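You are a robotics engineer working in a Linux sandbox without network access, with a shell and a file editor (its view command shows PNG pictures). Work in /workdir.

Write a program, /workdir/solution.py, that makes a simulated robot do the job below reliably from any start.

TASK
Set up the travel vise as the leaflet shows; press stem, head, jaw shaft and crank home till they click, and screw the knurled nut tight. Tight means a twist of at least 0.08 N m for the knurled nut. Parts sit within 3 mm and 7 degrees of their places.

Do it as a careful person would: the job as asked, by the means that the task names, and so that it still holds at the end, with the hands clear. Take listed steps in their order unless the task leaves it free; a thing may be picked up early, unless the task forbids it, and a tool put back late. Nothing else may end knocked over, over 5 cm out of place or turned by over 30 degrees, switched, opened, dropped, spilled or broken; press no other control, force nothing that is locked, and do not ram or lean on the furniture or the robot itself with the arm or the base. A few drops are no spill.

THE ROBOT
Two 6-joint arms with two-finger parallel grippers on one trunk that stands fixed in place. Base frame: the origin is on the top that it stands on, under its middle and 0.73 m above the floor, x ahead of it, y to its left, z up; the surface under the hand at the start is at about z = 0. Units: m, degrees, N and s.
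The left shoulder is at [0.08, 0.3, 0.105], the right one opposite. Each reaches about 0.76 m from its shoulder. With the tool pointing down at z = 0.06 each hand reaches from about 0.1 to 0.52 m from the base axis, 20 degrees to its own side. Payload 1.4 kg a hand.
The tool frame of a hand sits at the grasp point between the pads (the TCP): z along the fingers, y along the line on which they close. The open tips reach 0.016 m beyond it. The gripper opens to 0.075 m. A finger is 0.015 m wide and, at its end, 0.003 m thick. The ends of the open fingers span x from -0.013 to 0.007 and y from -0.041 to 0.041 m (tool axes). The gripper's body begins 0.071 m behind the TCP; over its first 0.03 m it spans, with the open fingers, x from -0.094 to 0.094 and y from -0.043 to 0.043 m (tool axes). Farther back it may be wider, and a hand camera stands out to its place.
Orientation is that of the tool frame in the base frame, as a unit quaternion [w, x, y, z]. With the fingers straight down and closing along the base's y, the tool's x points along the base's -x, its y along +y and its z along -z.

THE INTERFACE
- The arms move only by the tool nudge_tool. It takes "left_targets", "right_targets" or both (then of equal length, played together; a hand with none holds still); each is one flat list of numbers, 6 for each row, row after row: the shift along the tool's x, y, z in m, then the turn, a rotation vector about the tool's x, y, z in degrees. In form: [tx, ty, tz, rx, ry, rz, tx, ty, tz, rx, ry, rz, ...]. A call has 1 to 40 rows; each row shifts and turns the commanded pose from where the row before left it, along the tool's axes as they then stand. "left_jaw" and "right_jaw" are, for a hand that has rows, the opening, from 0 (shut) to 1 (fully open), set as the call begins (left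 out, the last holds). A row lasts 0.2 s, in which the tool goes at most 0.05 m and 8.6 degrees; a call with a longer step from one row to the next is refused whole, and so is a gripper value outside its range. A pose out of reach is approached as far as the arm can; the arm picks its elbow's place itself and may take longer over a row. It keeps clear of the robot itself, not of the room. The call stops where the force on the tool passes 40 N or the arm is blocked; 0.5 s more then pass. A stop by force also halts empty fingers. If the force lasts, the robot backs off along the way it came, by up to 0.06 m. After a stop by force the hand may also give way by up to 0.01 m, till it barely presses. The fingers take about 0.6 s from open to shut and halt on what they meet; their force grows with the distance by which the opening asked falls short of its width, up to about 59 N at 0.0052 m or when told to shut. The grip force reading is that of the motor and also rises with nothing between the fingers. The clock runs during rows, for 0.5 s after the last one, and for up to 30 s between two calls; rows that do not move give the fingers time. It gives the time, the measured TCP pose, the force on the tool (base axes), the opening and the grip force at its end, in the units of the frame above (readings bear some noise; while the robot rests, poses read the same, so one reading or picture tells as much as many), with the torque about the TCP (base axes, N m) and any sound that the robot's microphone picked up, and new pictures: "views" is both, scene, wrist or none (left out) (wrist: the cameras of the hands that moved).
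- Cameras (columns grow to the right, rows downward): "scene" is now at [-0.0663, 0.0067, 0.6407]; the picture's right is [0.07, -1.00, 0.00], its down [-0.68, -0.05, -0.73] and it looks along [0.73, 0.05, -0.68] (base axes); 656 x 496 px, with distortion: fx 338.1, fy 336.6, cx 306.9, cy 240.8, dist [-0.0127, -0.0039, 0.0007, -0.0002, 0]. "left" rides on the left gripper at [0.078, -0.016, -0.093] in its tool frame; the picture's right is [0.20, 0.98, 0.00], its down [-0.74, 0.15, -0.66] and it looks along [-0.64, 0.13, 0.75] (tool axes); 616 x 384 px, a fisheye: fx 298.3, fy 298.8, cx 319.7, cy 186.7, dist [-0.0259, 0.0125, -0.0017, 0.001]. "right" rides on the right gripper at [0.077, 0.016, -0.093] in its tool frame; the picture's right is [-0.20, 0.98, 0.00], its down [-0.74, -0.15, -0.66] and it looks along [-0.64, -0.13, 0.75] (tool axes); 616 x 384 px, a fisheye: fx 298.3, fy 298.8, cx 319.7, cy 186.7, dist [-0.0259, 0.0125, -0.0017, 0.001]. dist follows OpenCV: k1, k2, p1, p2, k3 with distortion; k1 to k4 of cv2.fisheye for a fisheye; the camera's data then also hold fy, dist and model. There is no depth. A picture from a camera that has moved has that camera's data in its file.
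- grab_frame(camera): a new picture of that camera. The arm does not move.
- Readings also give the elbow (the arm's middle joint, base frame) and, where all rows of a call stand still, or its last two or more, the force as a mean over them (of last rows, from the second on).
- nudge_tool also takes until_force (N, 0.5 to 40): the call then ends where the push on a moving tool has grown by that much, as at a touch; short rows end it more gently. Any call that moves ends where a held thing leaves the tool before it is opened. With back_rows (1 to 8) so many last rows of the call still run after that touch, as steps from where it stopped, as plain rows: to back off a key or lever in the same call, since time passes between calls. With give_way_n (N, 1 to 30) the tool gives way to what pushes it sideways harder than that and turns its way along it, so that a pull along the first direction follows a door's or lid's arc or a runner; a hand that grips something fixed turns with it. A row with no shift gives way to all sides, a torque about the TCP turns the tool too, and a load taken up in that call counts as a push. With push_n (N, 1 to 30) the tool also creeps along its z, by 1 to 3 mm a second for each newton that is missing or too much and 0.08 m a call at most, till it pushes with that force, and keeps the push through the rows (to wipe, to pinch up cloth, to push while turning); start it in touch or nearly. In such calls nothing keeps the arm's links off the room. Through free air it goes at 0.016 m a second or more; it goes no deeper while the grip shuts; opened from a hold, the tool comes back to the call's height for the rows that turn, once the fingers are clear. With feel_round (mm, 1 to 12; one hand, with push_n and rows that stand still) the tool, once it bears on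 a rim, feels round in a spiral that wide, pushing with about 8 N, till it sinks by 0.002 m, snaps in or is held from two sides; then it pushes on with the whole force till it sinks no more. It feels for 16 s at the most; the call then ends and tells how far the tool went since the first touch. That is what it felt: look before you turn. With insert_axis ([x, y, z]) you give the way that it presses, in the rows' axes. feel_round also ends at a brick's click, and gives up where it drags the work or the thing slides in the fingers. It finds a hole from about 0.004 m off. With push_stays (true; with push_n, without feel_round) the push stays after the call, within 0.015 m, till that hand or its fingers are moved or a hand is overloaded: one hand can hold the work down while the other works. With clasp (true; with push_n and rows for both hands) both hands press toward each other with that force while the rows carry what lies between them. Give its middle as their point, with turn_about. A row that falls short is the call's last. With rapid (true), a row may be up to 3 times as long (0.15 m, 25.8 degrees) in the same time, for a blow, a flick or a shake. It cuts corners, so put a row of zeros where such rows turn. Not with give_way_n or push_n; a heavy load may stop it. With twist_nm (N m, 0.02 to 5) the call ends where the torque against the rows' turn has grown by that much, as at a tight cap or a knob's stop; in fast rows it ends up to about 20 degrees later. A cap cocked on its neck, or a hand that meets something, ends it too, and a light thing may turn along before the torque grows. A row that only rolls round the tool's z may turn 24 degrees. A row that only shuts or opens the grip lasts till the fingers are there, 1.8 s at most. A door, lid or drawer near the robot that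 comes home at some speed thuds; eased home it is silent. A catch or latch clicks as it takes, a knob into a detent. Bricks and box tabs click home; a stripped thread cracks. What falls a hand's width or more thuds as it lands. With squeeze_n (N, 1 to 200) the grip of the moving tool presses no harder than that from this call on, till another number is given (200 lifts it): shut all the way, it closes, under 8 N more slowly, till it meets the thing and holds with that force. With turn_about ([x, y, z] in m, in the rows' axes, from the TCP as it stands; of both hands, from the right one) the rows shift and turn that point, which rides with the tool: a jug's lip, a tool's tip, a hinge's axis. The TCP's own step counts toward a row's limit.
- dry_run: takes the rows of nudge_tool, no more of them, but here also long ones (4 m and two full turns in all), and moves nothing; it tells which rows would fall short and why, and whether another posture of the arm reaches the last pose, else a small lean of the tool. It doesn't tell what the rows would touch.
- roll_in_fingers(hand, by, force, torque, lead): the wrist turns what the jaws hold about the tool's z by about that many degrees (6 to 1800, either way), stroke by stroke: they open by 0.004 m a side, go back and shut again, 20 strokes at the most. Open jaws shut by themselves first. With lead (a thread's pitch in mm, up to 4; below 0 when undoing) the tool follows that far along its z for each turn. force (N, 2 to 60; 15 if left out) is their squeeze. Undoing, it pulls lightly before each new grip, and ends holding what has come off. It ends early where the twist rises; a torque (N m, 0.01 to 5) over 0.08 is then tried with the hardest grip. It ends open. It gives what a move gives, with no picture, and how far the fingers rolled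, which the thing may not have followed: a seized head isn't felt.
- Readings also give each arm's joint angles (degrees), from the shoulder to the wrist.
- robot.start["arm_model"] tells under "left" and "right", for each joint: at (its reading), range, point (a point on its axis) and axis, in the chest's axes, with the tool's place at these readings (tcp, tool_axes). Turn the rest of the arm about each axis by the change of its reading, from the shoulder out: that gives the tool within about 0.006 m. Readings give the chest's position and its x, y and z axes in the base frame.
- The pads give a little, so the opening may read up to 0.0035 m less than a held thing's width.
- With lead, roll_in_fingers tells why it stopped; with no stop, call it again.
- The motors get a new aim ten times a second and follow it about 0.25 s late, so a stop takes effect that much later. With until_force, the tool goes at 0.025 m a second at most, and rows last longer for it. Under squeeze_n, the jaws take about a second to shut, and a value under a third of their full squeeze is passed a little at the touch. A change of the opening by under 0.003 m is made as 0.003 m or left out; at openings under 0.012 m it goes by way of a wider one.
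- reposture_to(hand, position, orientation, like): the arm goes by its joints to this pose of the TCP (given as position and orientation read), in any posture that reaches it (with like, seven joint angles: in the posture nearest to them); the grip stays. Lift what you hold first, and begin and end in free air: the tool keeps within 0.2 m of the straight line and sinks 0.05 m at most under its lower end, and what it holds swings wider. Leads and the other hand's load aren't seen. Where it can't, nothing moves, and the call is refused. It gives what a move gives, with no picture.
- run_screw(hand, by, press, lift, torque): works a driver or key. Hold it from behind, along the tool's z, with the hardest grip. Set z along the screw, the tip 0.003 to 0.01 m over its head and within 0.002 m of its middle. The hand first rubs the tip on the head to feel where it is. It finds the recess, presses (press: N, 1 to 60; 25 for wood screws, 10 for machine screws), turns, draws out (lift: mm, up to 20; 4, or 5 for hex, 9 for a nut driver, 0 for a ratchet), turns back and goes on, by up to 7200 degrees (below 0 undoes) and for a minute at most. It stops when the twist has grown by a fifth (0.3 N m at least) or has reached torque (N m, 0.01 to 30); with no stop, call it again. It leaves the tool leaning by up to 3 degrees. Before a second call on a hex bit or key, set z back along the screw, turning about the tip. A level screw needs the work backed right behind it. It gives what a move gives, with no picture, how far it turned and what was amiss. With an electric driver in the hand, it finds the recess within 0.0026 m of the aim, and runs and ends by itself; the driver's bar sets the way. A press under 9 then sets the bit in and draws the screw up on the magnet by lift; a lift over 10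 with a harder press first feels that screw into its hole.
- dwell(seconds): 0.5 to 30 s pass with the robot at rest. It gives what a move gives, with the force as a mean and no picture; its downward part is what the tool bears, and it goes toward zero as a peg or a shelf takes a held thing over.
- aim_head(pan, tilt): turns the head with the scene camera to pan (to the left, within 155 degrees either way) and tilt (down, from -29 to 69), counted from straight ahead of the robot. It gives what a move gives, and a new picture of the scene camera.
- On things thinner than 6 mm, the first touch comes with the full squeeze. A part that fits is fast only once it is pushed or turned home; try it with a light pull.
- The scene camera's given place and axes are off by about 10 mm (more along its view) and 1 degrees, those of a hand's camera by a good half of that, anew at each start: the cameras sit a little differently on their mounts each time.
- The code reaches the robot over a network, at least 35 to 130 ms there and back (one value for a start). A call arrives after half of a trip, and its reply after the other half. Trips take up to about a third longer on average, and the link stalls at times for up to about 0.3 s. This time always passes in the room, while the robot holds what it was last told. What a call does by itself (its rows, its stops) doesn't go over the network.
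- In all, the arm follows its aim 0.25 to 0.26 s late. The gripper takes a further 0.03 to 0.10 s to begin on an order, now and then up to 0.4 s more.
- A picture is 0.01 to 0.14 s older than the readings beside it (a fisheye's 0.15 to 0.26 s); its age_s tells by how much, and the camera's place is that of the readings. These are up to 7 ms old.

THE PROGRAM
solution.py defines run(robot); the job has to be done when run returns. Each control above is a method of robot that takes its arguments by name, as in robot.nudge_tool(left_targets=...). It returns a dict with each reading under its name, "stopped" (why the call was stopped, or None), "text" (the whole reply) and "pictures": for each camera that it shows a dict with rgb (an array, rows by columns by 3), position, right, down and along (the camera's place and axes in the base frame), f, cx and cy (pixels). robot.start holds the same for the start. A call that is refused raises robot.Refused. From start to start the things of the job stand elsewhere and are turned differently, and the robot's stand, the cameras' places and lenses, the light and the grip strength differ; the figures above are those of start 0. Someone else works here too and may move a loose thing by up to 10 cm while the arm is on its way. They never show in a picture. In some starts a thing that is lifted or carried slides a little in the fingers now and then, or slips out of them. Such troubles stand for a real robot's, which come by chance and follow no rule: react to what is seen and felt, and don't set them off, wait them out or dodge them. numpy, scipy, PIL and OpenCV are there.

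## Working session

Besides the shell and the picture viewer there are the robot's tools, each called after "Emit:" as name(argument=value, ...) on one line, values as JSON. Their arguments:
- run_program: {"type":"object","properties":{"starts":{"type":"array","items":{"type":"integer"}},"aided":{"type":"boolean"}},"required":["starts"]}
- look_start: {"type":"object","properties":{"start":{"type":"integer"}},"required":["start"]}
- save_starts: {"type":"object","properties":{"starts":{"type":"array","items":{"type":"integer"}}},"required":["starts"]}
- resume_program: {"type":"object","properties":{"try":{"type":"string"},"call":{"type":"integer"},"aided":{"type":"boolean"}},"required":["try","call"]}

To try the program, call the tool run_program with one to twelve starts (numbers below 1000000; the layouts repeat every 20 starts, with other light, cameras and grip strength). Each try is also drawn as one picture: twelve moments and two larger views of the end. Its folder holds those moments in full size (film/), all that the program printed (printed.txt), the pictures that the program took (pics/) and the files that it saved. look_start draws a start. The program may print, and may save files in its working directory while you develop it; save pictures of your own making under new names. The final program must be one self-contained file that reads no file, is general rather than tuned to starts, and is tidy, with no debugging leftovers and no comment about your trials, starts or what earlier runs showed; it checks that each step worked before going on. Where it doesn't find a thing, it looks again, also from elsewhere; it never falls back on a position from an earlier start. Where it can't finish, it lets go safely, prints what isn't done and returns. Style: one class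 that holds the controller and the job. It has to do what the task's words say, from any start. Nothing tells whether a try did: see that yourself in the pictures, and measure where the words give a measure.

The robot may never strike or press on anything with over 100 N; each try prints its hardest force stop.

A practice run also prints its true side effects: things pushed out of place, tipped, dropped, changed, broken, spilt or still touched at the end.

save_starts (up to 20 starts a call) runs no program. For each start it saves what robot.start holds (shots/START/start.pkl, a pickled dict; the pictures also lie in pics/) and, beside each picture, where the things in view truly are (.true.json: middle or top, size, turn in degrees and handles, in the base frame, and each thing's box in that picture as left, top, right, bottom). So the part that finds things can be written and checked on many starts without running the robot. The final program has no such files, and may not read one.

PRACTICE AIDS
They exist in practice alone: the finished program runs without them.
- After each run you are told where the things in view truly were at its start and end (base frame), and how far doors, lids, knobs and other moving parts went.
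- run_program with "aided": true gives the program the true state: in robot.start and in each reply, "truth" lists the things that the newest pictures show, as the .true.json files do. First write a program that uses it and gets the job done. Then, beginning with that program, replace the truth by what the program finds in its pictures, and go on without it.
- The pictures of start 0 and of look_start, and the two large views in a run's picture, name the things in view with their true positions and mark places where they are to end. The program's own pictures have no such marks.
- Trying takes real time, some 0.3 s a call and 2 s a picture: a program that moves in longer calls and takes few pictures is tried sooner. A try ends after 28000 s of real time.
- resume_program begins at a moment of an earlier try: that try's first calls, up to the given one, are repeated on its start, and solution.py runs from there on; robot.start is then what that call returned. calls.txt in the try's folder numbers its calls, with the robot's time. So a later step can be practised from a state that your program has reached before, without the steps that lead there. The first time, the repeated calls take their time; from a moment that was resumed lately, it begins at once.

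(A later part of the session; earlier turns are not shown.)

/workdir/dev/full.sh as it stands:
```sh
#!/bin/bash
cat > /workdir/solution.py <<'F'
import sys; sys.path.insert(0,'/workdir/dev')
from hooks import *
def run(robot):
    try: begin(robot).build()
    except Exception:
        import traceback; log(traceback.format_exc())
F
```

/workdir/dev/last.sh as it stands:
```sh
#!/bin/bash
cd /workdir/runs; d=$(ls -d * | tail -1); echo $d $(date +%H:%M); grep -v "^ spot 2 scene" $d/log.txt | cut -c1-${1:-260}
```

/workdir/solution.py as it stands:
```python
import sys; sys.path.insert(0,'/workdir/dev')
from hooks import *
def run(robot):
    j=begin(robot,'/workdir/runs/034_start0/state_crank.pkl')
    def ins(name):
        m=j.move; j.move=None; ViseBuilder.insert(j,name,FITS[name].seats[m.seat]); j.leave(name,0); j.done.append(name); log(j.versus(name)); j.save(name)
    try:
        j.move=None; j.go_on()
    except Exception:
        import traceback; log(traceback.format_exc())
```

```bash
cd /workdir; cat src/i_act.py
```

```text
    # ------------------------------------------------------------ finding

    def nearest_hands(self, point):
        """The free hands, the nearest first."""
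        return sorted((hand for hand in HANDS if not self.held(hand) and hand != self.helper),
                      key=lambda hand: np.linalg.norm(self.arms[hand].base - point))

    def visit(self, points, name=None, distance=0.18):
        """Brings a free hand's camera to where it sees points. Gives the hand, or None."""
        hands = self.nearest_hands(points.mean(0))
        for attempt, hand in enumerate(hands[:1] + hands):
            if attempt and other_hand(hand) in hands:
                self.park(other_hand(hand))
            if self.aim_camera(hand, points, name, distance):
                return hand
        return None

    def confirm(self, name, knocked=False):
        """Looks closely at the place where a part is thought to be, and follows it if it lies farther off."""
        shape, first = MODELS[name], carry(self.world(name), LOOKS[name].anchor)
        for _ in range(3):
            point = carry(self.world(name), LOOKS[name].anchor)
            hand = self.visit(carry(self.world(name), shape.spots[::6]), name, 0.16 + shape.radius)
            view = hand and self.look(hand)
            if not (hand and any(self.spot(view, hand, name, point, reach, knocked) for reach in (0.06, 0.17))):
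                break
            if np.linalg.norm(carry(self.world(name), LOOKS[name].anchor) - point) < 0.04:
                self.things[name].rough = False
                return True
        self.misleading.append((name, first))
        self.forget(name)
        return False

    def outlooks(self, name):
        """Pictures in which to look for a lost part: from above, then from the hands all over the table."""
        for hand in self.nearest_hands(0 * X):
            self.park(hand)
        for _ in range(2):
            yield 'scene', self.picture('scene')
        for x, y in itertools.product((0.2, 0.36, 0.52), (0, -0.18, 0.18, -0.36, 0.34)):
            hand = self.visit(np.array([[x, y, 0]]), distance=0.28)
            if hand:
                yield hand, self.look(hand)

    def find_in_vise(self, name):
        """Looks whether a part has stayed in its seat, or somewhere on its way there."""
        fit, shape = FITS[name], MODELS[name]
        seats = [fit.seats[0] @ shift(-depth * fit.way) for depth in np.arange(0.003, fit.travel, 0.01)]
        hand = self.visit(np.vstack([carry(self.world(fit.parent) @ seat, shape.spots[::25]) for seat in seats]), None, 0.2)
        if not hand:
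            return False
        view, loose = self.look(hand), spread(3, 1 + 4 * np.abs(fit.way))
        place = inverse(self.world(EYES[hand])) @ self.world(fit.parent)
        best = max((match(view, shape, place @ seat, 2 * loose, self.screens(hand)) for seat in seats), key=quality)
        if quality(best) < SURE + 0.05 or best.seen.share < 0.3:
            return False
        self.attach(name, fit.parent, inverse(place) @ best.place, loose)
        self.absorb(name, EYES[hand], best)
        return True

    def find(self, name):
        """Makes sure of where a part is."""
        knocked, parent = name in self.fumbled, FITS[name].parent if name in FITS else None
        if name in self.things and self.things[name].rough and self.things[name].parent in self.done:
            self.forget(name)
        if name in self.things and (not self.things[name].rough or self.confirm(name, knocked)):
            return
        if knocked and parent in self.done and self.find_in_vise(name):
            return
        for camera, view in self.outlooks(name):
            if self.spot(view, camera, name, knocked=knocked) and self.confirm(name, knocked):
                return
        self.misleading = []
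        self.fumbled.add(name)
        raise RuntimeError(f'the {name} was not found')

    # ------------------------------------------------------------ taking and leaving

    def withdraw(self, hand):
        """Draws a hand back along its fingers."""
        self.glide(hand, self.upright(hand, self.world(hand) @ shift(-HOVER * Z)), 0.008, gain=0)

    def missing(self, view, name):
        """Whether a part should show in a picture and doesn't, nor anything that is joined to it. If so, it has to be
        looked for anew."""
        whole = self.done if name in self.done else [name]
        verdicts = [view.seen.get(part) for part in whole]
        if False in verdicts and True not in verdicts:
            self.things[whole[0]].rough = True
        return self.things[whole[0]].rough

    def reach_for(self, hand, name, grip, opening):
        """Brings the open fingers round a part. False if it is not where it was."""
        planned = self.world(name)
        self.travel(hand, self.upright(hand, planned @ grip @ shift(-HOVER * Z)), opening)
        for back in (HOVER, HOVER / 2):
            self.settle(hand, self.upright(hand, self.world(name) @ grip @ shift(-back * Z)), 2 * MM, 3)
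            if self.missing(self.look(hand, name), name):
                return False
            if np.greater(gap(planned @ grip, self.world(name) @ grip), (0.012, 10 if name != 'nut' else 180)).any():
                return False
        self.glide(hand, self.world(name) @ grip @ shift(-4 * MM * Z), 0.005)
        self.settle(hand, self.world(name) @ grip)
        return True

    def shut(self, hand, width, force=200):
        """Grips something of a width; if the fingers find something else, they open again and withdraw."""
        opening = self.arms[hand].opening
        self.set_jaw(hand, 0, squeeze_n=force)
        if -4.5 * MM < self.arms[hand].opening - width < 2 * MM:
            return True
        self.set_jaw(hand, opening)
        self.withdraw(hand)
        return False

    def pick(self, name, move):
        """Grips a part and lifts it. False if it was not where it was thought to be."""
        hand, grip, width = move.hand, GRIPS[name].poses[move.grip], GRIPS[name].widths[move.grip]
        if not self.reach_for(hand, name, grip, move.opening):
            return False
        miss = (inverse(self.world(name) @ grip) @ self.world(hand))[:3, 3] * [1, 0, 1]
        if not self.shut(hand, width):
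            self.things[name].rough = True
            return False
        pads, droop = adjoint(grip @ shift(PAD)), 6 if name == 'pedestal' else 1.5
        self.attach(name, hand, inverse(grip @ shift(miss)), pads @ spread(droop, [0.8, 0.4, 0.8]) @ pads.T)
        self.arms[hand].burden = WEIGHTS.get(name, 0.3)
        if not self.entered(name):
            self.glide(hand, shift(LIFT * Z) @ self.world(hand), 0.006)
        self.check_hold(hand, name)
        return True

    def check_hold(self, hand, name):
        """Looks how a part sits in the fingers; if it does not show as it should, it may have slid or swung far."""
        pads = adjoint(inverse(self.things[name].local) @ shift(PAD))
        for loose in (spread(0, 0), spread([4, 12, 4], [5, 0.5, 5]), spread([4, 30, 4], [6, 0.5, 6])):
            if self.arms[hand].opening < 1 * MM:
                raise RuntimeError(f'the {name} slipped out of the fingers')
            self.loosen(name, pads @ loose @ pads.T)
            if self.look(hand, name).seen[name] is not False:
                return
        raise RuntimeError(f'the {name} does not sit in the fingers as it should')

    def let_go(self, hand, extra=0.016):
        width = self.arms[hand].opening
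        self.set_jaw(hand, width + 0.006)
        self.set_jaw(hand, width + extra)

    def put(self, name, place, checked=True):
        """Sets a held part down on the table."""
        hand = self.things[name].parent

        def tool(height):
            return shift(height * Z) @ place @ inverse(self.things[name].local)
        self.travel(hand, tool(LIFT))
        self.settle(hand, tool(0.012), 1.5 * MM)
        if checked:
            self.check_hold(hand, name)
        self.settle(hand, tool(0.006), 1.5 * MM)
        for height in np.arange(4, -9, -1.5) * MM:
            self.glide(hand, tool(height), gain=0)
            if self.world(hand)[2, 3] - tool(height)[2, 3] > 3.5 * MM:
                break
        self.arms[hand].burden = 0
        self.glide(hand, shift(-2 * MM * Z) @ self.world(hand), gain=0)
        reached = self.world(name)
        self.let_go(hand)
        self.lay(name, reached, 3, 2)
        self.withdraw(hand)
        self.things[name].rough = not self.look(hand, name).seen[name]

    def set_down(self, name):
        """Puts a held part on a free place of the table, however it sits in the fingers."""
        hand = self.things[name].parent
        places, costs = self.stages(name)
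        tools = places @ inverse(self.things[name].local)
        costs = costs + self.strain(hand, tools) + self.strain(hand, shift(LIFT * Z) @ tools)
        rooms = self.clearance(hand, angles_for(self.arms[hand].base, tools), self.arms[hand].opening + 0.016,
                               self.obstacles(hand, (other_hand(hand),)) + self.clutter, floor=0.008)
        costs[rooms < 0.003] = np.inf
        self.fumbled.add(name)
        if costs.min() == np.inf:
            raise RuntimeError(f'no place for the {name} was found')
        self.put(name, places[np.argmin(costs)], checked=False)
        self.things[name].rough = True

    def fetch(self, name, aside=False):
        """Takes a part with a grip in which it can go to its seat, or only puts it aside. Gives the move."""
        for _ in range(8):
            self.find(name)
            move = self.move = self.plan(name, aside)
            if self.pick(name, move):
                if move.seat is not None:
                    return move
                self.put(name, move.place)
                if aside:
                    return move
        raise RuntimeError(f'the {name} could not be taken')

    # ------------------------------------------------------------ fitting

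    def offset(self, name, seat):
        """Where the mouth of a part is, from its place when the part sits in its seat."""
        fit = FITS[name]
        return carry(inverse(self.world(fit.parent) @ seat) @ self.world(name), fit.mouth) - fit.mouth

    def depth(self, name, seat):
        """How far a part still has to go."""
        return -self.offset(name, seat) @ FITS[name].way

    def entered(self, name, lead=2 * MM):
        """Whether a part is in its place in the vise, at least by a lead."""
        fit = FITS.get(name)
        return bool(fit and fit.parent in self.done and -0.01 < self.depth(name, fit.seats[0]) < fit.travel - lead
                    and np.linalg.norm(np.cross(self.offset(name, fit.seats[0]), fit.way)) < 6 * MM)

    def holding(self, name, seat, depth, aside=0 * X, wiggle=0):
        """The tool's pose that holds a part at this depth before its seat; wiggles tip and turn it about its mouth."""
        fit = FITS[name]
        tip = turn(turn(fit.way, 145 * wiggle)[:3, :3] @ Y, 2 * (wiggle > 0)) @ turn(fit.way, (0, 2, -2)[wiggle % 3])
        return (self.world(fit.parent) @ seat @ shift(fit.mouth + aside - depth * fit.way) @ tip @ shift(-fit.mouth)
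                @ inverse(self.things[name].local))

    def pushing(self, hand, tool, force):
        """The command that holds a pose and pushes with a force at the pads."""
        return self.command_for(hand, tool) + self.give(hand, self.angles(hand), force, PAD)

    def push(self, hand, tool, force, rows=2):
        """Holds a pose and pushes; a hand that steadies the vise pushes back."""
        aims = {hand: self.pushing(hand, tool, force)}
        if self.steady_aim is not None:
            aims[self.helper] = self.steady_aim + self.give(self.helper, self.angles(self.helper), -force, PAD)
        rows = max(rows, *(int(np.abs(aim - self.arms[h].aim).max() / (3 * DEG)) + 1 for h, aim in aims.items()))
        self.drive({h: np.linspace(self.arms[h].aim, aim, rows + 1)[1:] for h, aim in aims.items()})

    def way(self, name):
        return self.world(FITS[name].parent)[:3, :3] @ FITS[name].way

    def feed(self, name, seat, until, step, most):
        """Moves a held part on toward its seat. Where it catches, the push grows to a force and it is wiggled."""
        hand, force, stalls, depth = self.things[name].parent, 0, 0, self.depth(name, seat)
        while depth > until and stalls < (2 if depth < HOME else most + 2):
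            self.push(hand, self.holding(name, seat, depth - step, wiggle=max(stalls - 2, 0)), force * self.way(name))
            if depth - self.depth(name, seat) > 0.8 * MM:
                depth, stalls, force = self.depth(name, seat), 0, max(force - 0.5, 0)
            else:
                stalls, force = stalls + 1, min(force + 1, most)
        return depth

    def seek(self, name, seat, until):
        """Rubs a held part round the mouth of its place in a growing spiral, till it drops in."""
        hand, fit, depth = self.things[name].parent, FITS[name], self.depth(name, seat)
        middle, radius, offset = 0 * X, 1.5 * MM, self.offset(name, seat)
        for angles in np.arange(0, 10 * 360, 30).reshape(-1, 4):
            lead, roll = min(depth, self.depth(name, seat)) - 2 * MM, 3 * np.sin(angles[0] * 0.4 * DEG)
            tools = [self.holding(name, seat @ turn(fit.way, roll), lead, middle + radius * aside)
                     for aside in around(fit.way, Y, angles)]
            self.drive({hand: [self.pushing(hand, tool, self.way(name)) for tool in tools]})
            before, offset = offset, self.offset(name, seat)
            aside = offset - (offset @ fit.way) * fit.way
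            if self.depth(name, seat) < max(until, depth - 2.5 * MM) or np.linalg.norm(aside) > 6 * MM:
                return
            middle = middle - 0.3 * aside
            radius += (0.25 if np.linalg.norm(offset - before) > 1.5 * MM else 0.7) * MM
            if radius > 0.013:
                return

    def centre(self, name, seat):
        """Takes into the filter that the mouth of a held part is in its place."""
        fit = FITS[name]
        sideways = (np.eye(3) - np.outer(fit.way, fit.way)) / (0.6 * MM)
        rows = sideways @ np.c_[-skew(fit.mouth), np.eye(3)]
        self.loosen(name, spread(0, 1.5))
        self.update(self.relative(name, fit.parent), rows.T @ rows, -rows.T @ sideways @ self.offset(name, seat))

    def watch(self, name, seat, slope, across):
        """Brings the free hand's camera to where it sees a held part and its place."""
        hand, fit = other_hand(self.things[name].parent), FITS[name]
        mouth = carry(self.world(fit.parent) @ seat, fit.mouth - fit.travel * fit.way)
        points = mouth + 0.014 * np.array([Z, -Z, Z / 2, -Z / 2, X / 2, -X / 2, Y / 2, -Y / 2])
        if self.aim_camera(hand, points - 0.012 * self.way(name) * (name in BRACING), None, 0.22, slope, across):
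            self.helper = hand

    def brace(self, name, seat):
        """Grips the vise with the free hand, to push back against a part that goes in from the side."""
        hand, part, fit = BRACING[name].hand, BRACING[name].part, FITS[name]
        grips, step = GRIPS[part], self.handling(part, self.world(part)[None], 0 * X)
        way, tools = self.world(fit.parent)[:3, :3] @ fit.way, step.tools[0]
        costs = step.costs[0, HANDS.index(hand)] + grips.costs + 3 * np.abs(tools[:, 2, 1]) + tools[:, :3, 2] @ way
        costs[np.abs(grips.widths - BRACING[name].width * MM) > MM] = np.inf
        for margin, k in itertools.product((0.018, 0.008), np.argsort(costs)[:min(np.isfinite(costs).sum(), 30)]):
            holder = [(solids, shift(depth * way) @ place, margin) for solids, place in self.arm_solids(other_hand(hand))
                      for depth in (0, self.depth(name, seat))]
            opening = self.passable(part, hand, k, tools[k], 0 * X, holder)
            if opening:
                break
        else:
            raise RuntimeError(f'no hold on the {part} was found')
        self.helper = hand
        if not (self.reach_for(hand, part, grips.poses[k], opening) and self.shut(hand, grips.widths[k])):
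            raise RuntimeError(f'the {part} could not be held')
        self.steady_aim = self.arms[hand].aim
        self.loosen('pedestal', table_spread(self.world('pedestal'), 0 * X, 0.5, 0.7, 0.1))

    def dismiss(self):
        """The helping hand lets go of the vise, if it holds it, and goes away."""
        hand, bracing = self.helper, self.steady_aim is not None
        self.helper = self.steady_aim = None
        if bracing:
            self.let_go(hand)
            self.loosen('pedestal', table_spread(self.world('pedestal'), 0 * X, 1, 1.5, 0.1))
            self.withdraw(hand)
            self.look(hand)
        if hand:
            self.park(hand)

    def align(self, name, seat, distances):
        """Brings a held part in line with its place, a little short of it, till new pictures change nothing."""
        hand, travel = self.things[name].parent, FITS[name].travel
        for distance in distances:
            self.settle(hand, self.holding(name, seat, travel + distance))
            before = self.holding(name, seat, travel)
            self.check_hold(hand, name)
            if self.helper:
                self.look(self.helper)
            if distance == distances[-1] and gap(before, self.holding(name, seat, travel))[0] < 0.6 * MM:
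                break

    def engage(self, name, seat):
        """Starts a held part into its place; after a miss it draws back and looks anew."""
        hand, fit = self.things[name].parent, FITS[name]
        inside = fit.travel - (2 if name == 'nut' else 5) * MM
        for _ in range(3):
            if not self.helper:
                self.watch(name, seat, 0.45, self.world(fit.parent)[:3, 3] - self.world(EYES[hand])[:3, 3])
            self.align(name, seat, (0.012, 0.005, 0.005, 0.005))
            self.settle(hand, self.holding(name, seat, fit.travel + 0.004), 0.6 * MM)
            for distance in (3, 2, 1, 0):
                self.glide(hand, self.holding(name, seat, fit.travel + distance * MM), gain=0.4)
            if self.feed(name, seat, inside, 2.5 * MM, 2) > inside:
                self.seek(name, seat, inside)
                self.feed(name, seat, inside, 2.5 * MM, 4)
            self.check_hold(hand, name)
            if name == 'nut':
                inside = min(inside, self.depth(name, seat) - 2 * MM)
            if self.start_thread(seat) if name == 'nut' else self.entered(name, 3.5 * MM):
                return self.centre(name, seat)
            self.push(hand, self.holding(name, seat, fit.travel + 0.006), 0 * X)
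        raise RuntimeError(f'the {name} did not go in')

    def strength(self, hand, way):
        """The hardest push along a way before the command leads the hand too far or the fingers slide."""
        give = self.give(hand, self.angles(hand), way, PAD)
        return min(STRONGEST, 23.5 * DEG / np.abs(give).max())

    def press(self, name, seat):
        """Pushes a part home with a growing force, until it clicks."""
        hand, way, depth = self.things[name].parent, self.way(name), self.depth(name, seat)
        most = min(self.strength(pusher, way) for pusher in (hand, self.helper) if pusher)
        for k, force in enumerate(np.minimum(np.arange(6, 40, 2), most)):
            depth = max(min(depth, self.depth(name, seat) + force * FLEX), 0)
            self.push(hand, self.holding(name, seat, depth - 2 * MM, wiggle=max(k - 5, 0)), force * way, 3)
            if name in self.clicked:
                break
        self.push(hand, self.holding(name, seat, 0 if name in self.clicked else depth), 0 * X, 5)
        if name not in self.clicked:
            raise RuntimeError(f'the {name} did not click')

    def slide(self, name, seat):
        """Takes a collar down the stem until it bears."""
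        hand, depth = self.things[name].parent, self.feed(name, seat, 0, 5 * MM, 9)
        if depth > HOME:
            raise RuntimeError(f'the {name} jammed')
        self.push(hand, self.holding(name, seat, depth - 2 * MM), 4 * self.way(name))

    def stroke(self, seat):
        """The angles from a seat of the nut, clockwise, between which the hand that holds it can turn."""
        hand, angles = self.things['nut'].parent, np.arange(0, 101, 10)
        ends = []
        for sign in (-1, 1):
            tools = np.array([self.holding('nut', seat @ turn(-Z, sign * a), FITS['nut'].travel) for a in angles])
            rooms = self.clearance(hand, angles_for(self.arms[hand].base, tools), 0.028, self.obstacles(hand, self.done))
            ends.append(sign * angles[np.cumprod((self.strain(hand, tools) < np.inf) & (rooms > 5 * MM))[1:].sum()])
        if ends[1] - ends[0] < 80:
            raise RuntimeError('the wrist cannot turn the nut in this grip')
        return ends

    def swing(self, seat, angle, depth, force=0):
        """Turns the hand about the stud to an angle from a seat of the nut, and pushes. Gives the twist it meets."""
        hand, start = self.things['nut'].parent, -heading(inverse(self.world('head') @ seat) @ self.world('nut'))
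        angles = np.linspace(start, angle, int(abs(angle - start) / 7) + 3)[1:]
        self.drive({hand: [self.pushing(hand, self.holding('nut', seat @ turn(-Z, a), depth), -force * Z) for a in angles]})
        return self.now[hand + '_ft_torque'][2]

    def start_thread(self, seat):
        """Turns the nut back and then on, and tries it with a light pull."""
        self.dismiss()
        for angle, force in zip(self.stroke(seat), (2, 4)):
            self.swing(seat, angle, self.depth('nut', seat) - 1.5 * MM, force)
        self.swing(seat, angle, self.depth('nut', seat), 1)
        depth = self.depth('nut', seat)
        self.swing(seat, angle, depth + 2 * MM, -3)
        if self.depth('nut', seat) < depth + 2.2 * MM and self.entered('nut', 0):
            return True
        for angle in (angle, 0):
            self.swing(seat, angle, FITS['nut'].travel + 0.006)
        return False

    def screw(self, seat):
        """Turns the nut down stroke by stroke, until the fingers slip on it with more twist than makes it tight.
        A first stroke with open fingers tells the wrist's own friction; the last turn takes the head's play back."""
        hand, (first, last), height = self.things['nut'].parent, self.stroke(seat), 2 * MM
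        idle, twists = [], []
        while len(twists) < 200:
            self.push(hand, self.world(hand), 0 * X)
            self.set_jaw(hand, 0.028)
            self.swing(seat, first, height)
            self.settle(hand, self.holding('nut', seat @ turn(-Z, first), height), 0.7 * MM, 4)
            if idle and not self.shut(hand, 0.018, 34 if len(twists) < 140 else 50):
                self.lose('nut')
                raise RuntimeError('the nut did not stay on the stud')
            angles = np.arange(first + 20, last + 1, 20)
            if not idle:
                idle = [self.swing(seat, angle, height) for angle in angles]
                continue
            for angle in angles:
                twists.append(self.swing(seat, angle, height, 1.5 * (len(twists) < 40)) - np.mean(idle))
                recent = np.sort(twists[-5:])
                if len(recent) == 5 and recent[2] > TIGHT and recent[4] > 1.4 * TIGHT:
                    self.swing(seat, angle - 6, height)
                    return
        raise RuntimeError('the nut did not come tight')

    def insert(self, name, seat):
        """Brings a held part to its seat in the vise, or on from where it sits."""
        hand, fit, entered = self.things[name].parent, FITS[name], self.entered(name)
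        if not entered:
            self.travel(hand, self.holding(name, seat, fit.travel + 0.012))
        if name in BRACING:
            for slope, across in () if entered else ((0.9, 0 * X), (0.1, self.way(name))):
                self.watch(name, seat, slope, across)
                self.align(name, seat, (0.012, 0.007))
            self.brace(name, seat)
        if not entered:
            self.engage(name, seat)
        if name not in BRACING:
            self.dismiss()
        if name == 'nut':
            self.screw(seat)
        elif fit.clicks:
            self.feed(name, seat, 0, 5 * MM, 3)
            self.press(name, seat)
        else:
            self.slide(name, seat)

    def leave(self, name, depth):
        """Lets go of a part at a depth before its seat, and looks at it. True if it shows."""
        hand, fit = self.things[name].parent, FITS[name]
        self.push(hand, self.world(hand), 0 * X)
        self.let_go(hand)
        self.arms[hand].burden = 0
        loose = spread(3, 1 + (1 if name in self.clicked else 3) * np.abs(fit.way))
        self.attach(name, fit.parent, fit.seats[0] @ shift(-depth * fit.way), loose)
        self.withdraw(hand)
        self.dismiss()
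        return self.look(hand, name).seen[name]
```

```bash
cd /workdir; cat src/j_job.py src/z_run.py; cat dev/t11.py; cat dev/mk.py; cat dev/env.py
```

```text
    # ------------------------------------------------------------ the job

    def lose(self, name):
        """Notes that a part has to be looked for anew, and that it may lie in any way."""
        if self.things[name].parent in HANDS:
            self.arms[self.things[name].parent].burden = 0
        self.forget(name)
        self.fumbled.add(name)

    def recover(self):
        """Frees the hands after a step has failed, and makes the grip that it failed in less welcome."""
        move, self.move = self.move, None
        if move:
            poses = GRIPS[move.name].poses
            alike = np.einsum('kij,ij->k', poses[:, :3, :3], poses[move.grip, :3, :3]) > 2.9
            self.penalties[move.name][HANDS.index(move.hand)] += alike
        for hand in HANDS:
            name = self.held(hand)
            if name and self.arms[hand].opening < 1 * MM:
                self.lose(name)
                self.withdraw(hand)
            elif name and self.entered(name, 3.5 * MM):
                self.fumbled.add(name)
                if not self.leave(name, self.depth(name, FITS[name].seats[0])):
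                    self.lose(name)
            elif name:
                back = -0.015 * self.way(name) if self.entered(name, -0.01) else 0 * X
                self.glide(hand, shift(back) @ self.world(hand), 0.004, gain=0)
                self.dismiss()
                self.set_down(name)
        self.dismiss()

    def set_pedestal(self):
        """Clears a site that both hands can work at, and puts the pedestal there."""
        for name in LOOKS:
            if name not in self.things:
                self.find(name)
        for name in FITS:
            spheres = np.c_[carry(self.world(name), LOAD_BALLS[name][:, :3]), LOAD_BALLS[name][:, 3]]
            if self.things[name].parent is None and distance_to(WORK_ROOM, self.site, spheres) < 0:
                self.fetch(name, aside=True)
        self.put('pedestal', self.fetch('pedestal').place)
        self.find('pedestal')
        if np.greater(gap(self.world('pedestal'), self.site), (0.02, 10)).any():
            raise RuntimeError('the pedestal does not stand where it was put')

    def mount(self, name):
        """Puts a part into the vise, and makes sure that it sits there."""
        fit = FITS[name]
        self.find('pedestal')
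        if name in self.clicked:
            return
        self.insert(name, fit.seats[self.fetch(name).seat])
        if not self.leave(name, 0) and name not in self.clicked:
            self.lose(name)
            self.find(name)
        if name not in self.clicked and not self.entered(name, fit.travel - 3 * MM):
            self.fumbled.add(name)
            raise RuntimeError(f'the {name} does not sit in its place')

    def attempt(self, action, *arguments, tries=6):
        """Tries a step until it works."""
        for _ in range(tries):
            try:
                self.recover()
                action(*arguments)
                self.move = None
                return True
            except (RuntimeError, self.robot.Refused) as trouble:
                print(f'trouble: {trouble}')
        return False

    def clear_hands(self):
        for hand in HANDS:
            if self.held(hand):
                self.let_go(hand)
                self.lose(self.held(hand))
            self.park(hand)

    def build(self):
        """Does the job, step by step."""
        self.attempt(self.overview)
        for name in ('pedestal', *FITS):
            if not (self.attempt(self.mount, name) if name in FITS else self.attempt(self.set_pedestal)):
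                break
            self.done.append(name)
            print(f'the {name} is in place')
        self.attempt(self.clear_hands, tries=3)
        undone = [name for name in ('pedestal', *FITS) if name not in self.done]
        print(f'not done: {", ".join(undone)}' if undone else 'the vise is set up')


def run(robot):
    ViseBuilder(robot).build()
from shots import *
class R: pass
def world_of(s):
    st,W=load(s); r=R(); r.start=st; j=ViseBuilder(r)
    for h in HANDS: j.arms[h].q=j.arms[h].aim=PARKED[h]
    for n in LOOKS: j.lay(n,W[n],1,1)
    T={t['name']:t for t in json.load(open(f'/workdir/shots/{s}/pics/000_scene.true.json'))['things']}
    c=W['cradle'][:3,3]
    for k in(0,1): j.attach(f'leaflet {k}',None,shift([c[0]+.225,c[1]+.55*k,0]),spread(1,1))
    return j
if __name__=='__main__':
  for s in map(int,sys.argv[1:]):
    j=world_of(s); out=f'{s}:'
    def show(n,m,t): return f" {n[:3]}{m.hand[0].upper()}{'' if m.seat is not None else '>'}{m.cost:.1f}"+(f'({t:.0f}s)' if t>3 else '')
    for n in LOOKS:
        if n!='pedestal' and distance_to(WORK_ROOM,j.site,np.c_[carry(j.world(n),LOAD_BALLS[n][:,:3]),LOAD_BALLS[n][:,3]])<0:
            t=time.time()
            try: m=j.plan(n,True); j.lay(n,m.place,1,1); out+=show(n,m,time.time()-t)
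            except RuntimeError as e: out+=f' {n}!!'
    out+=' |'
    for n in ['pedestal',*FITS]:
        for k in range(4):
            t=time.time()
            try: m=j.plan(n)
            except RuntimeError as e: out+=f' {n}!!({time.time()-t:.0f}s)'; break
            out+=show(n,m,time.time()-t)
            if m.seat is not None: break
            j.lay(n,m.place,1,1)
        if n=='pedestal': j.lay(n,j.site,1,1)
        else: j.attach(n,FITS[n].parent,FITS[n].seats[0],spread(1,1))
        j.done.append(n)
    print(out,flush=True)
"""mk.py RUN TAG step step ... : writes a dev driver that resumes from a checkpoint"""
import sys,glob,pickle
sys.path.insert(0,'/workdir/dev')
run,tag,*steps=sys.argv[1:]
f=glob.glob(f'/workdir/runs/{run}*/state_{tag}.pkl')[0]
body=''.join(f'        {s}\n' for s in steps)
open('/workdir/solution.py','w').write(f'''import sys; sys.path.insert(0,'/workdir/dev')
from hooks import *
def run(robot):
    j=begin(robot,'{f}')
    def ins(name):
        m=j.move; j.move=None; ViseBuilder.insert(j,name,FITS[name].seats[m.seat]); j.leave(name,0); j.done.append(name); log(j.versus(name)); j.save(name)
    try:
{body}    except Exception:
        import traceback; log(traceback.format_exc())
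''')
from hooks import *
print(f.split('/state')[0].replace('/workdir/',''),'call',pickle.load(open(f,'rb'))[0])
import os; os.environ["OMP_NUM_THREADS"]=os.environ["OPENBLAS_NUM_THREADS"]="1"
import sys,pickle,json,time,glob; sys.path.insert(0,'/workdir/dev')
from show import tile,gam
SRC=''.join(open(f).read() for f in sorted(glob.glob('/workdir/src/[a-y]_*.py')))
_f=f'/tmp/src_{__import__("zlib").crc32(SRC.encode())}.py'; open(_f,'w').write(SRC); exec(compile(SRC,_f,'exec'))
np.set_printoptions(precision=2,suppress=True,linewidth=170)
def overlay(view,items,zoom=4,pad=12,size=None,g=.75,others=()):
    S=[outline(view,s,p,others) for s,p in items]; px=np.vstack([s.pixels for s in S])
    if len(px)==0: return np.zeros((size[1],size[0],3),np.uint8) if size else None
    lo=px.min(0)-pad;hi=px.max(0)+pad
    if size: zoom=min(size[0]/(hi-lo)[0],size[1]/(hi-lo)[1],8); wh=np.array(size)
    else: wh=((hi-lo)*zoom).astype(int)
    c=(lo+hi)/2; sg=-1 if view.fisheye else 1
    A=np.c_[np.eye(2)*zoom*sg,wh/2-c*zoom*sg]
    im=cv2.warpAffine(gam(view.rgb[...,::-1],g),A,tuple(int(x) for x in wh),flags=cv2.INTER_CUBIC)
    for s in S:
        for p,o in zip(s.pixels,s.outer): cv2.circle(im,tuple(np.rint((A@np.r_[p,1])*16).astype(int)),14,(0,255,0) if o else (255,0,255),-1,cv2.LINE_AA,4)
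    return im
TRUE={'pedestal':'vise pedestal','stem':'square stem','sleeve':'brass sleeve','rest':'bobbin rest','screen':'sight screen','head':'vise head','shaft':'jaw shaft','crank':'rotary crank','nut':'knurled nut'}
def true_pose(n,t):
    R=turn(Z,t['yaw'])
    if n=='head': R=R@turn(X,90)
    if n=='shaft': R=R@turn(Z,180)
    if n=='crank': R=R@turn(Z,90)@turn(X,-90)@turn(X,-7.1)
    return shift(t['centre'])@R@shift(-MODELS[n].middle)
```

```bash
cd /workdir; bash dev/full.sh
```

```text
(no output)
```

Emit:
run_program(starts=[0])

```text
start 0: the program ran to its end; ended at 1369 s after 1022 calls; force stops 0; side effects: none; picture: runs/045_start0/film.png
truly, at the start (base frame, m): vise pedestal middle [0.458, -0.019, 0.016], turned -177.0 degrees; brass sleeve middle [0.467, 0.079, 0.018], turned -114.0 degrees; bobbin rest middle [0.292, 0.137, 0.023], turned 70.0 degrees; sight screen middle [0.45, -0.23, 0.033], turned 129.0 degrees; square stem middle [0.485, 0.17, 0.06], turned -90.0 degrees; vise head middle [0.345, -0.186, 0.011], turned -93.0 degrees; jaw shaft middle [0.305, -0.03, 0.024], turned 90.0 degrees; rotary crank middle [0.421, 0.211, 0.008], turned 131.0 degrees; knurled nut middle [0.373, -0.12, 0.007], turned -169.0 degrees; sun gear middle [0.39, 0.315, 0.021], turned -80.0 degrees; crank knob middle [0.318, 0.312, 0.01], turned -90.0 degrees; planet gear middle [0.475, 0.325, 0.006], turned -67.0 degrees; planet gear middle [0.405, 0.39, 0.006], turned -44.0 degrees; crank arm middle [0.314, 0.397, 0.009], turned -102.0 degrees; planet gear middle [0.485, 0.405, 0.006], turned -90.0 degrees; pin cap middle [0.303, 0.49, 0.006], turned -90.0 degrees
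truly, at the end (base frame, m): vise pedestal middle [0.2, -0.091, 0.016], turned -74.0 degrees; brass sleeve middle [0.19, -0.057, 0.05], turned -164.0 degrees; bobbin rest middle [0.208, -0.119, 0.089], turned -74.0 degrees; sight screen middle [0.224, -0.106, 0.113], turned -74.0 degrees; square stem middle [0.19, -0.057, 0.066], turned -164.0 degrees; vise head middle [0.19, -0.057, 0.129], turned -76.0 degrees; jaw shaft middle [0.198, -0.088, 0.134], turned 15.0 degrees; rotary crank middle [0.182, -0.025, 0.12], turned 45.0 degrees; knurled nut middle [0.19, -0.057, 0.151], turned -62.0 degrees; crank arm middle [0.314, 0.397, 0.009], turned -102.0 degrees; crank knob middle [0.318, 0.312, 0.01], turned -90.0 degrees; pin cap middle [0.303, 0.49, 0.006], turned -90.0 degrees; sun gear middle [0.39, 0.315, 0.021], turned -80.0 degrees; planet gear middle [0.405, 0.39, 0.006], turned -44.0 degrees; pin cap middle [0.299, 0.545, 0.006], turned -90.0 degrees; gear base middle [0.41, 0.54, 0.018], turned -90.0 degrees
trouble: stopped in row 19 (right hand): the held thing left the tool; the commanded pose is now the measured one
the pedestal is in place
the stem is in place
the sleeve is in place
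the rest is in place
trouble: the screen does not sit in its place
the screen is in place
the head is in place
the shaft is in place
the crank is in place
the nut is in place
the vise is set up
```

```bash
cd /workdir; dev/last.sh 220 | grep -v "^ look\|^ settle\|^ jaw"
```

```text
045_start0 02:01
STEP overview True at [452.9, -29.2, 16.0] yaw -177.9
== checkpoint overview call 2 t 4.5 offs [[0.0, 0.0, 0.0, 0.0, 0.0, 0.0], [0.0, 0.0, 0.0, 0.0, 0.0, 0.0]]
 spot 4 right pedestal True pede 87 d19.4,2.1 at [455.1, -22.1, 16.0] yaw -178.5 0.2s
PLAN pedestal right grip 92 seat 0 cost 0.9 open 46 q [22.0, 52.0, 57.0, 67.0, 70.0, 101.0] -> [52.0, 28.0, 98.0, 71.0, 81.0, 27.0] [185.0, -60.0, 0.0] 0.0s
   # 21 nudge_tool stopped in row 19 (right hand): the held thing left the tool; the commanded pose is now the measured one heard: thud | stopped in row 19 (right hand): the held thing left the tool; the commanded pose i
TROUBLE 21 stopped in row 19 (right hand): the held thing left the tool; the commanded pose is now the measured one drive < follow < travel < put < set_pedestal
== checkpoint t21 call 21 t 42.3 offs [[0.0, 0.0, 0.0, 0.0, 0.0, 0.0], [-0.4, 0.1, 0.0, 1.6, 0.7, -1.3]]
 spot 24 scene pedestal True pede 85 d1.0,0.1 at [454.6, -85.3, 16.0] yaw -155.6 0.7s
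 spot 26 right pedestal True pede 84 d1.7,0.4 at [454.8, -85.3, 16.0] yaw -155.7 0.4s
PLAN pedestal right grip 26 seat 0 cost 0.5 open 46 q [23.0, 53.0, 50.0, 77.0, 90.0, 89.0] -> [56.0, 11.0, 116.0, 54.0, 90.0, 42.0] [185.0, -60.0, 0.0] 0.0s
STEP set_pedestal True at [194.4, -93.1, 16.0] yaw -76.2
== checkpoint set_pedestal call 54 t 87.6 offs [[0.0, 0.0, 0.0, 0.0, 0.0, 0.0], [-0.4, 0.0, 0.1, 1.3, 1.0, -1.1]]
 spot 56 left stem True stem 70 d13.3,7.1 at [481.6, 165.0, 59.9] yaw -91.0 0.2s
PLAN stem left grip 50 seat 1 cost 0.0 open 34 q [-21.0, 13.0, 107.0, 22.0, 77.0, -16.0] -> [-69.0, -2.0, 122.0, 20.0, 95.0, 5.0] [186.0, -59.0, 10.0] 0.0s
== checkpoint stemheld call 70 t 104.1 offs [[-0.2, 0.2, -0.1, 1.9, -1.2, -1.3], [-0.3, 0.0, 0.1, 1.3, 1.0, -1.1]]
  101 feed 23.7 23.7 23.4/1N 23.3/2N 23.9/2N at 23.9 side [0.0, 3.3] rot [1.5, -1.4, -2.0]
  107 seek  at 20.1 side [0.3, -0.9] rot [0.3, -0.6, 1.6]
  108 feed 17.0 at 17.0 side [0.1, -0.5] rot [-0.2, -0.0, 0.1]
  122 feed 14.0 10.6 8.6 8.0 7.6/1N 7.7/0N 7.6/1N 7.4/2N 7.5/3N 3.0/3N 3.3/2N 3.0/3N at 3.0 side [-0.2, 0.9] rot [0.2, -0.1, -0.2]
   # 129 nudge_tool None heard: snap
  130 press 2.7/6N 2.0/8N 1.3/10N 0.7/12N -0.2/14N -0.7/16N -2.5/18N 2.8 at 2.8 side [0.7, 3.4] rot [0.9, -0.3, -0.7]
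  135 left True at 2.4 side [0.0, 0.0] rot [-0.1, -1.2, 1.4]
STEP stem True at [183.8, -56.3, 68.5] yaw -74.4
== checkpoint stem call 135 t 183.1 offs [[-0.2, 0.3, 0.2, 1.8, -1.9, -0.8], [-0.4, 0.3, -0.1, 1.2, 0.2, -1.3]]
 spot 137 left sleeve True slee 85 d1.5,1.3 at [462.8, 83.4, 18.0] yaw 67.1 0.1s
PLAN sleeve left grip 416 seat 3 cost 0.2 open 46 q [-41.0, 45.0, 70.0, 67.0, 70.0, 87.0] -> [-86.0, 21.0, 100.0, 57.0, 70.0, 95.0] [184.0, -57.0, 32.0] 0.1s
 spot 144 left sleeve False None at [462.8, 83.4, 18.0] yaw 67.1 0.0s
 spot 144 left sleeve False None at [462.8, 83.4, 18.0] yaw 67.1 0.0s
 spot 146 scene sleeve True slee 77 d0.6,0.5 at [418.1, 139.8, 18.0] yaw 45.6 0.3s
 spot 148 left sleeve True slee 86 d1.5,0.6 at [414.6, 141.8, 18.0] yaw 67.2 0.2s
PLAN sleeve left grip 416 seat 3 cost 0.2 open 46 q [-39.0, 28.0, 97.0, 55.0, 70.0, 88.0] -> [-86.0, 21.0, 100.0, 57.0, 70.0, 95.0] [184.0, -57.0, 32.0] 0.1s
== checkpoint sleeveheld call 159 t 219.8 offs [[-0.7, 0.3, -0.0, 1.9, -3.0, -1.2], [-0.3, 0.3, -0.2, 1.3, 0.3, -1.8]]
  180 feed 89.8 88.7/1N 88.1/1N 86.6/2N 84.9/1N at 84.9 side [0.7, -0.0] rot [0.2, 0.3, 0.0]
  234 feed 80.5 76.4 72.8 .. 10.2/1N 9.2/1N 7.8 7.0 6.4 3.3/1N 2.1/1N 1.6 1.3/1N at 1.3 side [-0.6, -1.0] rot [-0.2, 0.2, 0.0]
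  240 left True at -2.9 side [-0.0, -0.2] rot [0.5, 0.8, -1.2]
STEP sleeve True at [183.7, -57.6, 47.5] yaw -76.8
== checkpoint sleeve call 240 t 308.7 offs [[-0.4, 0.4, 0.0, 1.9, -2.5, -0.9], [-0.3, 0.3, -0.3, 1.4, 0.4, -1.4]]
 spot 242 left rest True rest 87 d3.1,0.3 at [286.8, 137.7, 21.9] yaw 70.5 0.3s
PLAN rest left grip 17 seat 0 cost 1.2 open 46 q [-45.0, 11.0, 116.0, 57.0, 81.0, -116.0] -> [-71.0, 24.0, 83.0, 63.0, 91.0, 4.0] [184.0, -58.0, 69.0] 0.0s
== checkpoint restheld call 252 t 329.2 offs [[-0.5, 0.6, -0.3, 2.1, -2.7, -1.4], [-0.3, 0.4, -0.4, 1.6, 0.4, -1.6]]
 route right None 4.4s
 route right None 4.9s
 route right None 4.7s
 route right None 5.1s
  277 feed 53.1 51.1 48.5 44.3 at 44.3 side [0.1, 0.1] rot [0.1, 0.2, -0.1]
  287 feed 37.8 30.4 23.8 16.0 9.4 3.6 0.6 0.5 0.2/1N at 0.2 side [-0.0, -0.2] rot [-0.1, -0.3, -0.1]
  293 left True at -0.6 side [0.2, 0.3] rot [1.1, 1.0, 0.2]
STEP rest True at [200.3, -119.4, 89.5] yaw -74.9
== checkpoint rest call 293 t 393.5 offs [[-0.5, 0.5, -0.2, 2.1, -2.7, -1.7], [-0.2, 0.4, -0.4, 1.6, 0.4, -1.7]]
 spot 295 right screen True scre 78 d3.4,0.8 at [445.7, -231.2, 32.4] yaw 129.0 0.2s
PLAN screen right grip 34 seat 0 cost 0.1 open 46 q [4.0, 40.0, 74.0, 60.0, 98.0, 54.0] -> [65.0, 1.0, 108.0, 64.0, 84.0, -40.0] [184.0, -57.0, 82.0] 0.0s
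== checkpoint screenheld call 306 t 407.2 offs [[-0.5, 0.5, -0.2, 2.1, -2.7, -1.7], [-0.1, 0.4, -0.5, 1.7, 0.5, -1.6]]
  333 feed 40.9 40.8/1N 40.7/2N 40.5/2N at 40.5 side [0.1, -1.1] rot [1.0, -1.0, -1.8]
  338 seek  at 37.9 side [0.6, 0.1] rot [0.4, -0.3, 0.6]
  341 feed 36.9 35.4 33.5 at 33.5 side [1.2, 1.2] rot [0.3, -0.3, 0.2]
  352 feed 27.6 23.0 17.0 12.6 8.6 2.8 1.1 0.9 0.9/1N at 0.9 side [-0.2, 0.9] rot [0.4, 0.3, -0.0]
  358 left True at 3.4 side [1.4, 0.2] rot [1.0, 2.8, -0.2]
TROUBLE 358 the screen does not sit in its place mount
== checkpoint t358 call 358 t 478.8 offs [[-0.3, 0.7, -0.3, 2.1, -2.6, -1.6], [-0.1, 0.5, -0.6, 1.8, 0.4, -1.6]]
PLAN screen left grip 13 seat 0 cost 0.0 open 46 q [-70.0, -7.0, 127.0, 14.0, 94.0, 4.0] -> [-69.0, -9.0, 131.0, 9.0, 95.0, 3.0] [184.0, -58.0, 83.0] 0.0s
== checkpoint screenheld call 372 t 499.8 offs [[-0.3, 0.7, -0.3, 2.2, -2.6, -1.6], [0.0, 0.5, -0.6, 1.8, 0.4, -1.7]]
  374 feed 0.6 0.3/1N at 0.3 side [2.2, 0.1] rot [-0.1, -0.4, 0.2]
  380 left True at 0.8 side [-0.6, -0.2] rot [-1.0, 1.5, 0.1]
STEP screen True at [218.0, -106.0, 114.6] yaw -74.5
== checkpoint screen call 380 t 507.8 offs [[-0.3, 0.7, -0.3, 2.2, -2.5, -1.6], [0.0, 0.6, -0.6, 1.8, 0.4, -1.7]]
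 spot 382 right head True head 78 d2.8,1.9 at [340.3, -186.8, 10.9] yaw -92.2 0.6s
PLAN head right grip 137 seat None cost 11.8 open 65 q [16.0, 37.0, 86.0, 76.0, 84.0, 17.0] -> [22.0, 33.0, 92.0, 63.0, 108.0, -66.0] [419.0, -255.0, 11.0] 0.9s
PLAN head right grip 131 seat None cost 7.3 open 65 q [-5.0, 26.0, 100.0, 59.0, 50.0, -98.0] -> [58.0, 46.0, 77.0, 60.0, 50.0, 87.0] [171.0, 151.0, 29.0] 0.8s
PLAN head left grip 16 seat 0 cost 0.0 open 46 q [-48.0, -19.0, 140.0, 53.0, 109.0, 71.0] -> [-71.0, 14.0, 84.0, 62.0, 92.0, 4.0] [183.0, -58.0, 135.0] 0.0s
== checkpoint headheld call 456 t 612.8 offs [[-0.5, 0.7, -0.4, 2.3, -2.5, -1.6], [0.1, 0.5, -0.6, 1.9, 0.4, -1.7]]
 route right None 5.0s
 route right None 5.1s
 route right None 4.8s
 route right None 4.9s
  488 feed 12.7 12.0 11.8/1N 11.6/0N 11.1/1N 11.0/2N 11.2/1N 10.7/2N 10.7/2N 10.4/2N at 10.4 side [0.8, -0.3] rot [0.9, -1.7, -1.7]
  489 seek  at 10.4 side [0.9, 0.7] rot [0.3, -0.4, -0.3]
  489 feed  at 10.4 side [0.9, 0.7] rot [0.3, -0.4, -0.3]
  508 feed 10.6 10.5/1N 10.1/2N .. 5.6/3N 5.6/3N 5.6/3N 5.1/3N 5.1/2N 5.0/3N 5.0/3N 4.9/3N 4.5/3N at 4.5 side [-0.4, 0.7] rot [-1.3, -0.1, 1.5]
   # 515 nudge_tool None heard: snap
  516 press 4.4/6N 3.8/8N 3.4/10N 2.7/12N 1.7/14N 1.2/16N -2.6/18N -0.5 at -0.5 side [0.1, 0.6] rot [0.4, -0.6, -0.4]
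  521 left True at 0.3 side [0.5, 0.5] rot [0.4, -0.6, -0.3]
STEP head True at [184.2, -58.8, 130.7] yaw -75.0
== checkpoint head call 521 t 697.6 offs [[-0.5, 0.7, -0.3, 2.3, -2.5, -1.6], [0.1, 0.6, -0.6, 1.9, 0.4, -1.7]]
 spot 523 right shaft True shaf 67 d5.6,1.8 at [295.2, -28.2, 24.3] yaw -89.4 0.2s
PLAN shaft right grip 18 seat 23 cost 0.2 open 38 q [37.0, 19.0, 105.0, 48.0, 57.0, -47.0] -> [47.0, -17.0, 114.0, 66.0, 66.0, -54.0] [190.0, -79.0, 136.0] 0.0s
== checkpoint shaftheld call 535 t 722.2 offs [[-0.5, 0.7, -0.4, 2.3, -2.6, -1.6], [0.2, 0.6, -0.6, 2.0, 0.5, -1.5]]
  590 feed 49.6 49.5 45.6/1N at 45.6 side [0.2, 0.9] rot [0.1, 0.3, -0.1]
  604 feed 42.1 37.9 33.4 29.1 24.6 19.6 15.3 10.6 6.0 1.8 0.7 0.6 0.4/1N at 0.4 side [0.5, -0.3] rot [0.1, -0.9, -0.2]
   # 611 nudge_tool None heard: snap
  612 press -1.3/6N -1.8/8N -2.6/10N -2.9/12N -3.4/14N -4.0/16N -5.8/18N 0.6 at 0.6 side [1.5, -0.4] rot [-0.2, -0.6, -0.2]
  622 left True at 0.1 side [0.0, 0.3] rot [0.1, 0.4, -0.2]
STEP shaft True at [192.8, -87.4, 135.6] yaw -74.3
== checkpoint shaft call 622 t 817.6 offs [[-0.5, 0.6, -0.2, 2.3, -2.6, -1.7], [0.2, 0.7, -0.8, 2.2, 0.5, -1.6]]
 spot 624 left crank True cran 78 d4.3,0.3 at [411.3, 212.2, 7.2] yaw -139.4 0.4s
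PLAN crank left grip 274 seat None cost 10.7 open 72 q [-6.0, 35.0, 85.0, 66.0, 97.0, -46.0] -> [-27.0, -4.0, 140.0, 4.0, 88.0, -3.0] [358.0, 140.0, 6.0] 2.6s
PLAN crank left grip 10 seat 0 cost 0.2 open 44 q [-40.0, 23.0, 103.0, 56.0, 80.0, 76.0] -> [-67.0, -32.0, 160.0, -28.0, 97.0, 1.0] [179.0, -37.0, 136.0] 0.0s
== checkpoint crankheld call 671 t 876.0 offs [[-0.6, 0.6, -0.2, 2.3, -2.6, -1.6], [0.2, 0.7, -0.8, 2.2, 0.5, -1.5]]
  737 feed 7.7 6.8 6.6 5.8/1N 5.9/0N 5.7/1N 5.6/2N 2.6/2N at 2.6 side [-0.4, 1.0] rot [1.8, -1.4, 1.1]
  741 feed 0.9 0.2 -0.2/1N at -0.2 side [-0.1, -0.2] rot [0.4, 0.3, 0.0]
   # 748 nudge_tool None heard: snap
  749 press -1.0/6N -1.6/8N -2.0/10N -2.3/12N -2.4/14N -2.8/16N -4.1/18N -0.2 at -0.2 side [0.7, 1.0] rot [0.6, -0.7, 0.4]
  759 left True at 1.4 side [-0.3, -0.1] rot [0.9, -0.4, 1.5]
STEP crank True at [174.5, -25.4, 122.4] yaw -72.9
== checkpoint crank call 759 t 975.5 offs [[-0.5, 0.6, -0.2, 2.3, -2.6, -1.6], [0.2, 0.7, -0.8, 2.2, 0.5, -1.8]]
 spot 761 right nut True nut 90 d2.1,5.3 at [365.8, -119.3, 6.7] yaw -4.8 0.1s
PLAN nut right grip 232 seat 6 cost 0.9 open 42 q [34.0, 21.0, 103.0, 53.0, 110.0, 83.0] -> [63.0, -9.0, 104.0, 65.0, 90.0, 2.0] [184.0, -58.0, 147.0] 0.1s
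== checkpoint nutheld call 777 t 999.8 offs [[-0.5, 0.6, -0.2, 2.3, -2.6, -1.7], [0.2, 0.7, -0.8, 2.2, 0.5, -1.8]]
  801 feed 8.1 4.8 at 4.8 side [0.9, -1.0] rot [-0.1, -0.1, -0.1]
  thread True -80:3.2 80:2.8 80:2.9 80:3.5
  screw 112 steps range -80.0..80.0 T 0.040+-0.020 first [ 1.  1.  0.  2.  3. -1. -1.  2.] last [  4.   5.   7.   4.   8.  21.  18.  16. -10.] L 0.22+-0.18 [ 0.1  0.1  0.2  0.2  0.4  1.2  1.2  0.9 -0.8]
  1021 left True at -0.2 side [0.0, 0.1] rot [0.7, -0.4, 0.1]
STEP nut True at [183.2, -58.2, 152.9] yaw -74.8
== checkpoint nut call 1021 t 1364.6 offs [[-0.6, 0.6, -0.2, 2.3, -2.6, -1.6], [0.2, 0.7, -0.9, 2.3, 0.5, -1.8]]
STEP clear_hands True at [191.9, -91.7, 17.7] yaw -74.5
== checkpoint clear_hands call 1022 t 1368.8 offs [[-0.6, 0.6, -0.2, 2.3, -2.6, -1.6], [0.2, 0.7, -0.9, 2.3, 0.5, -1.8]]
```

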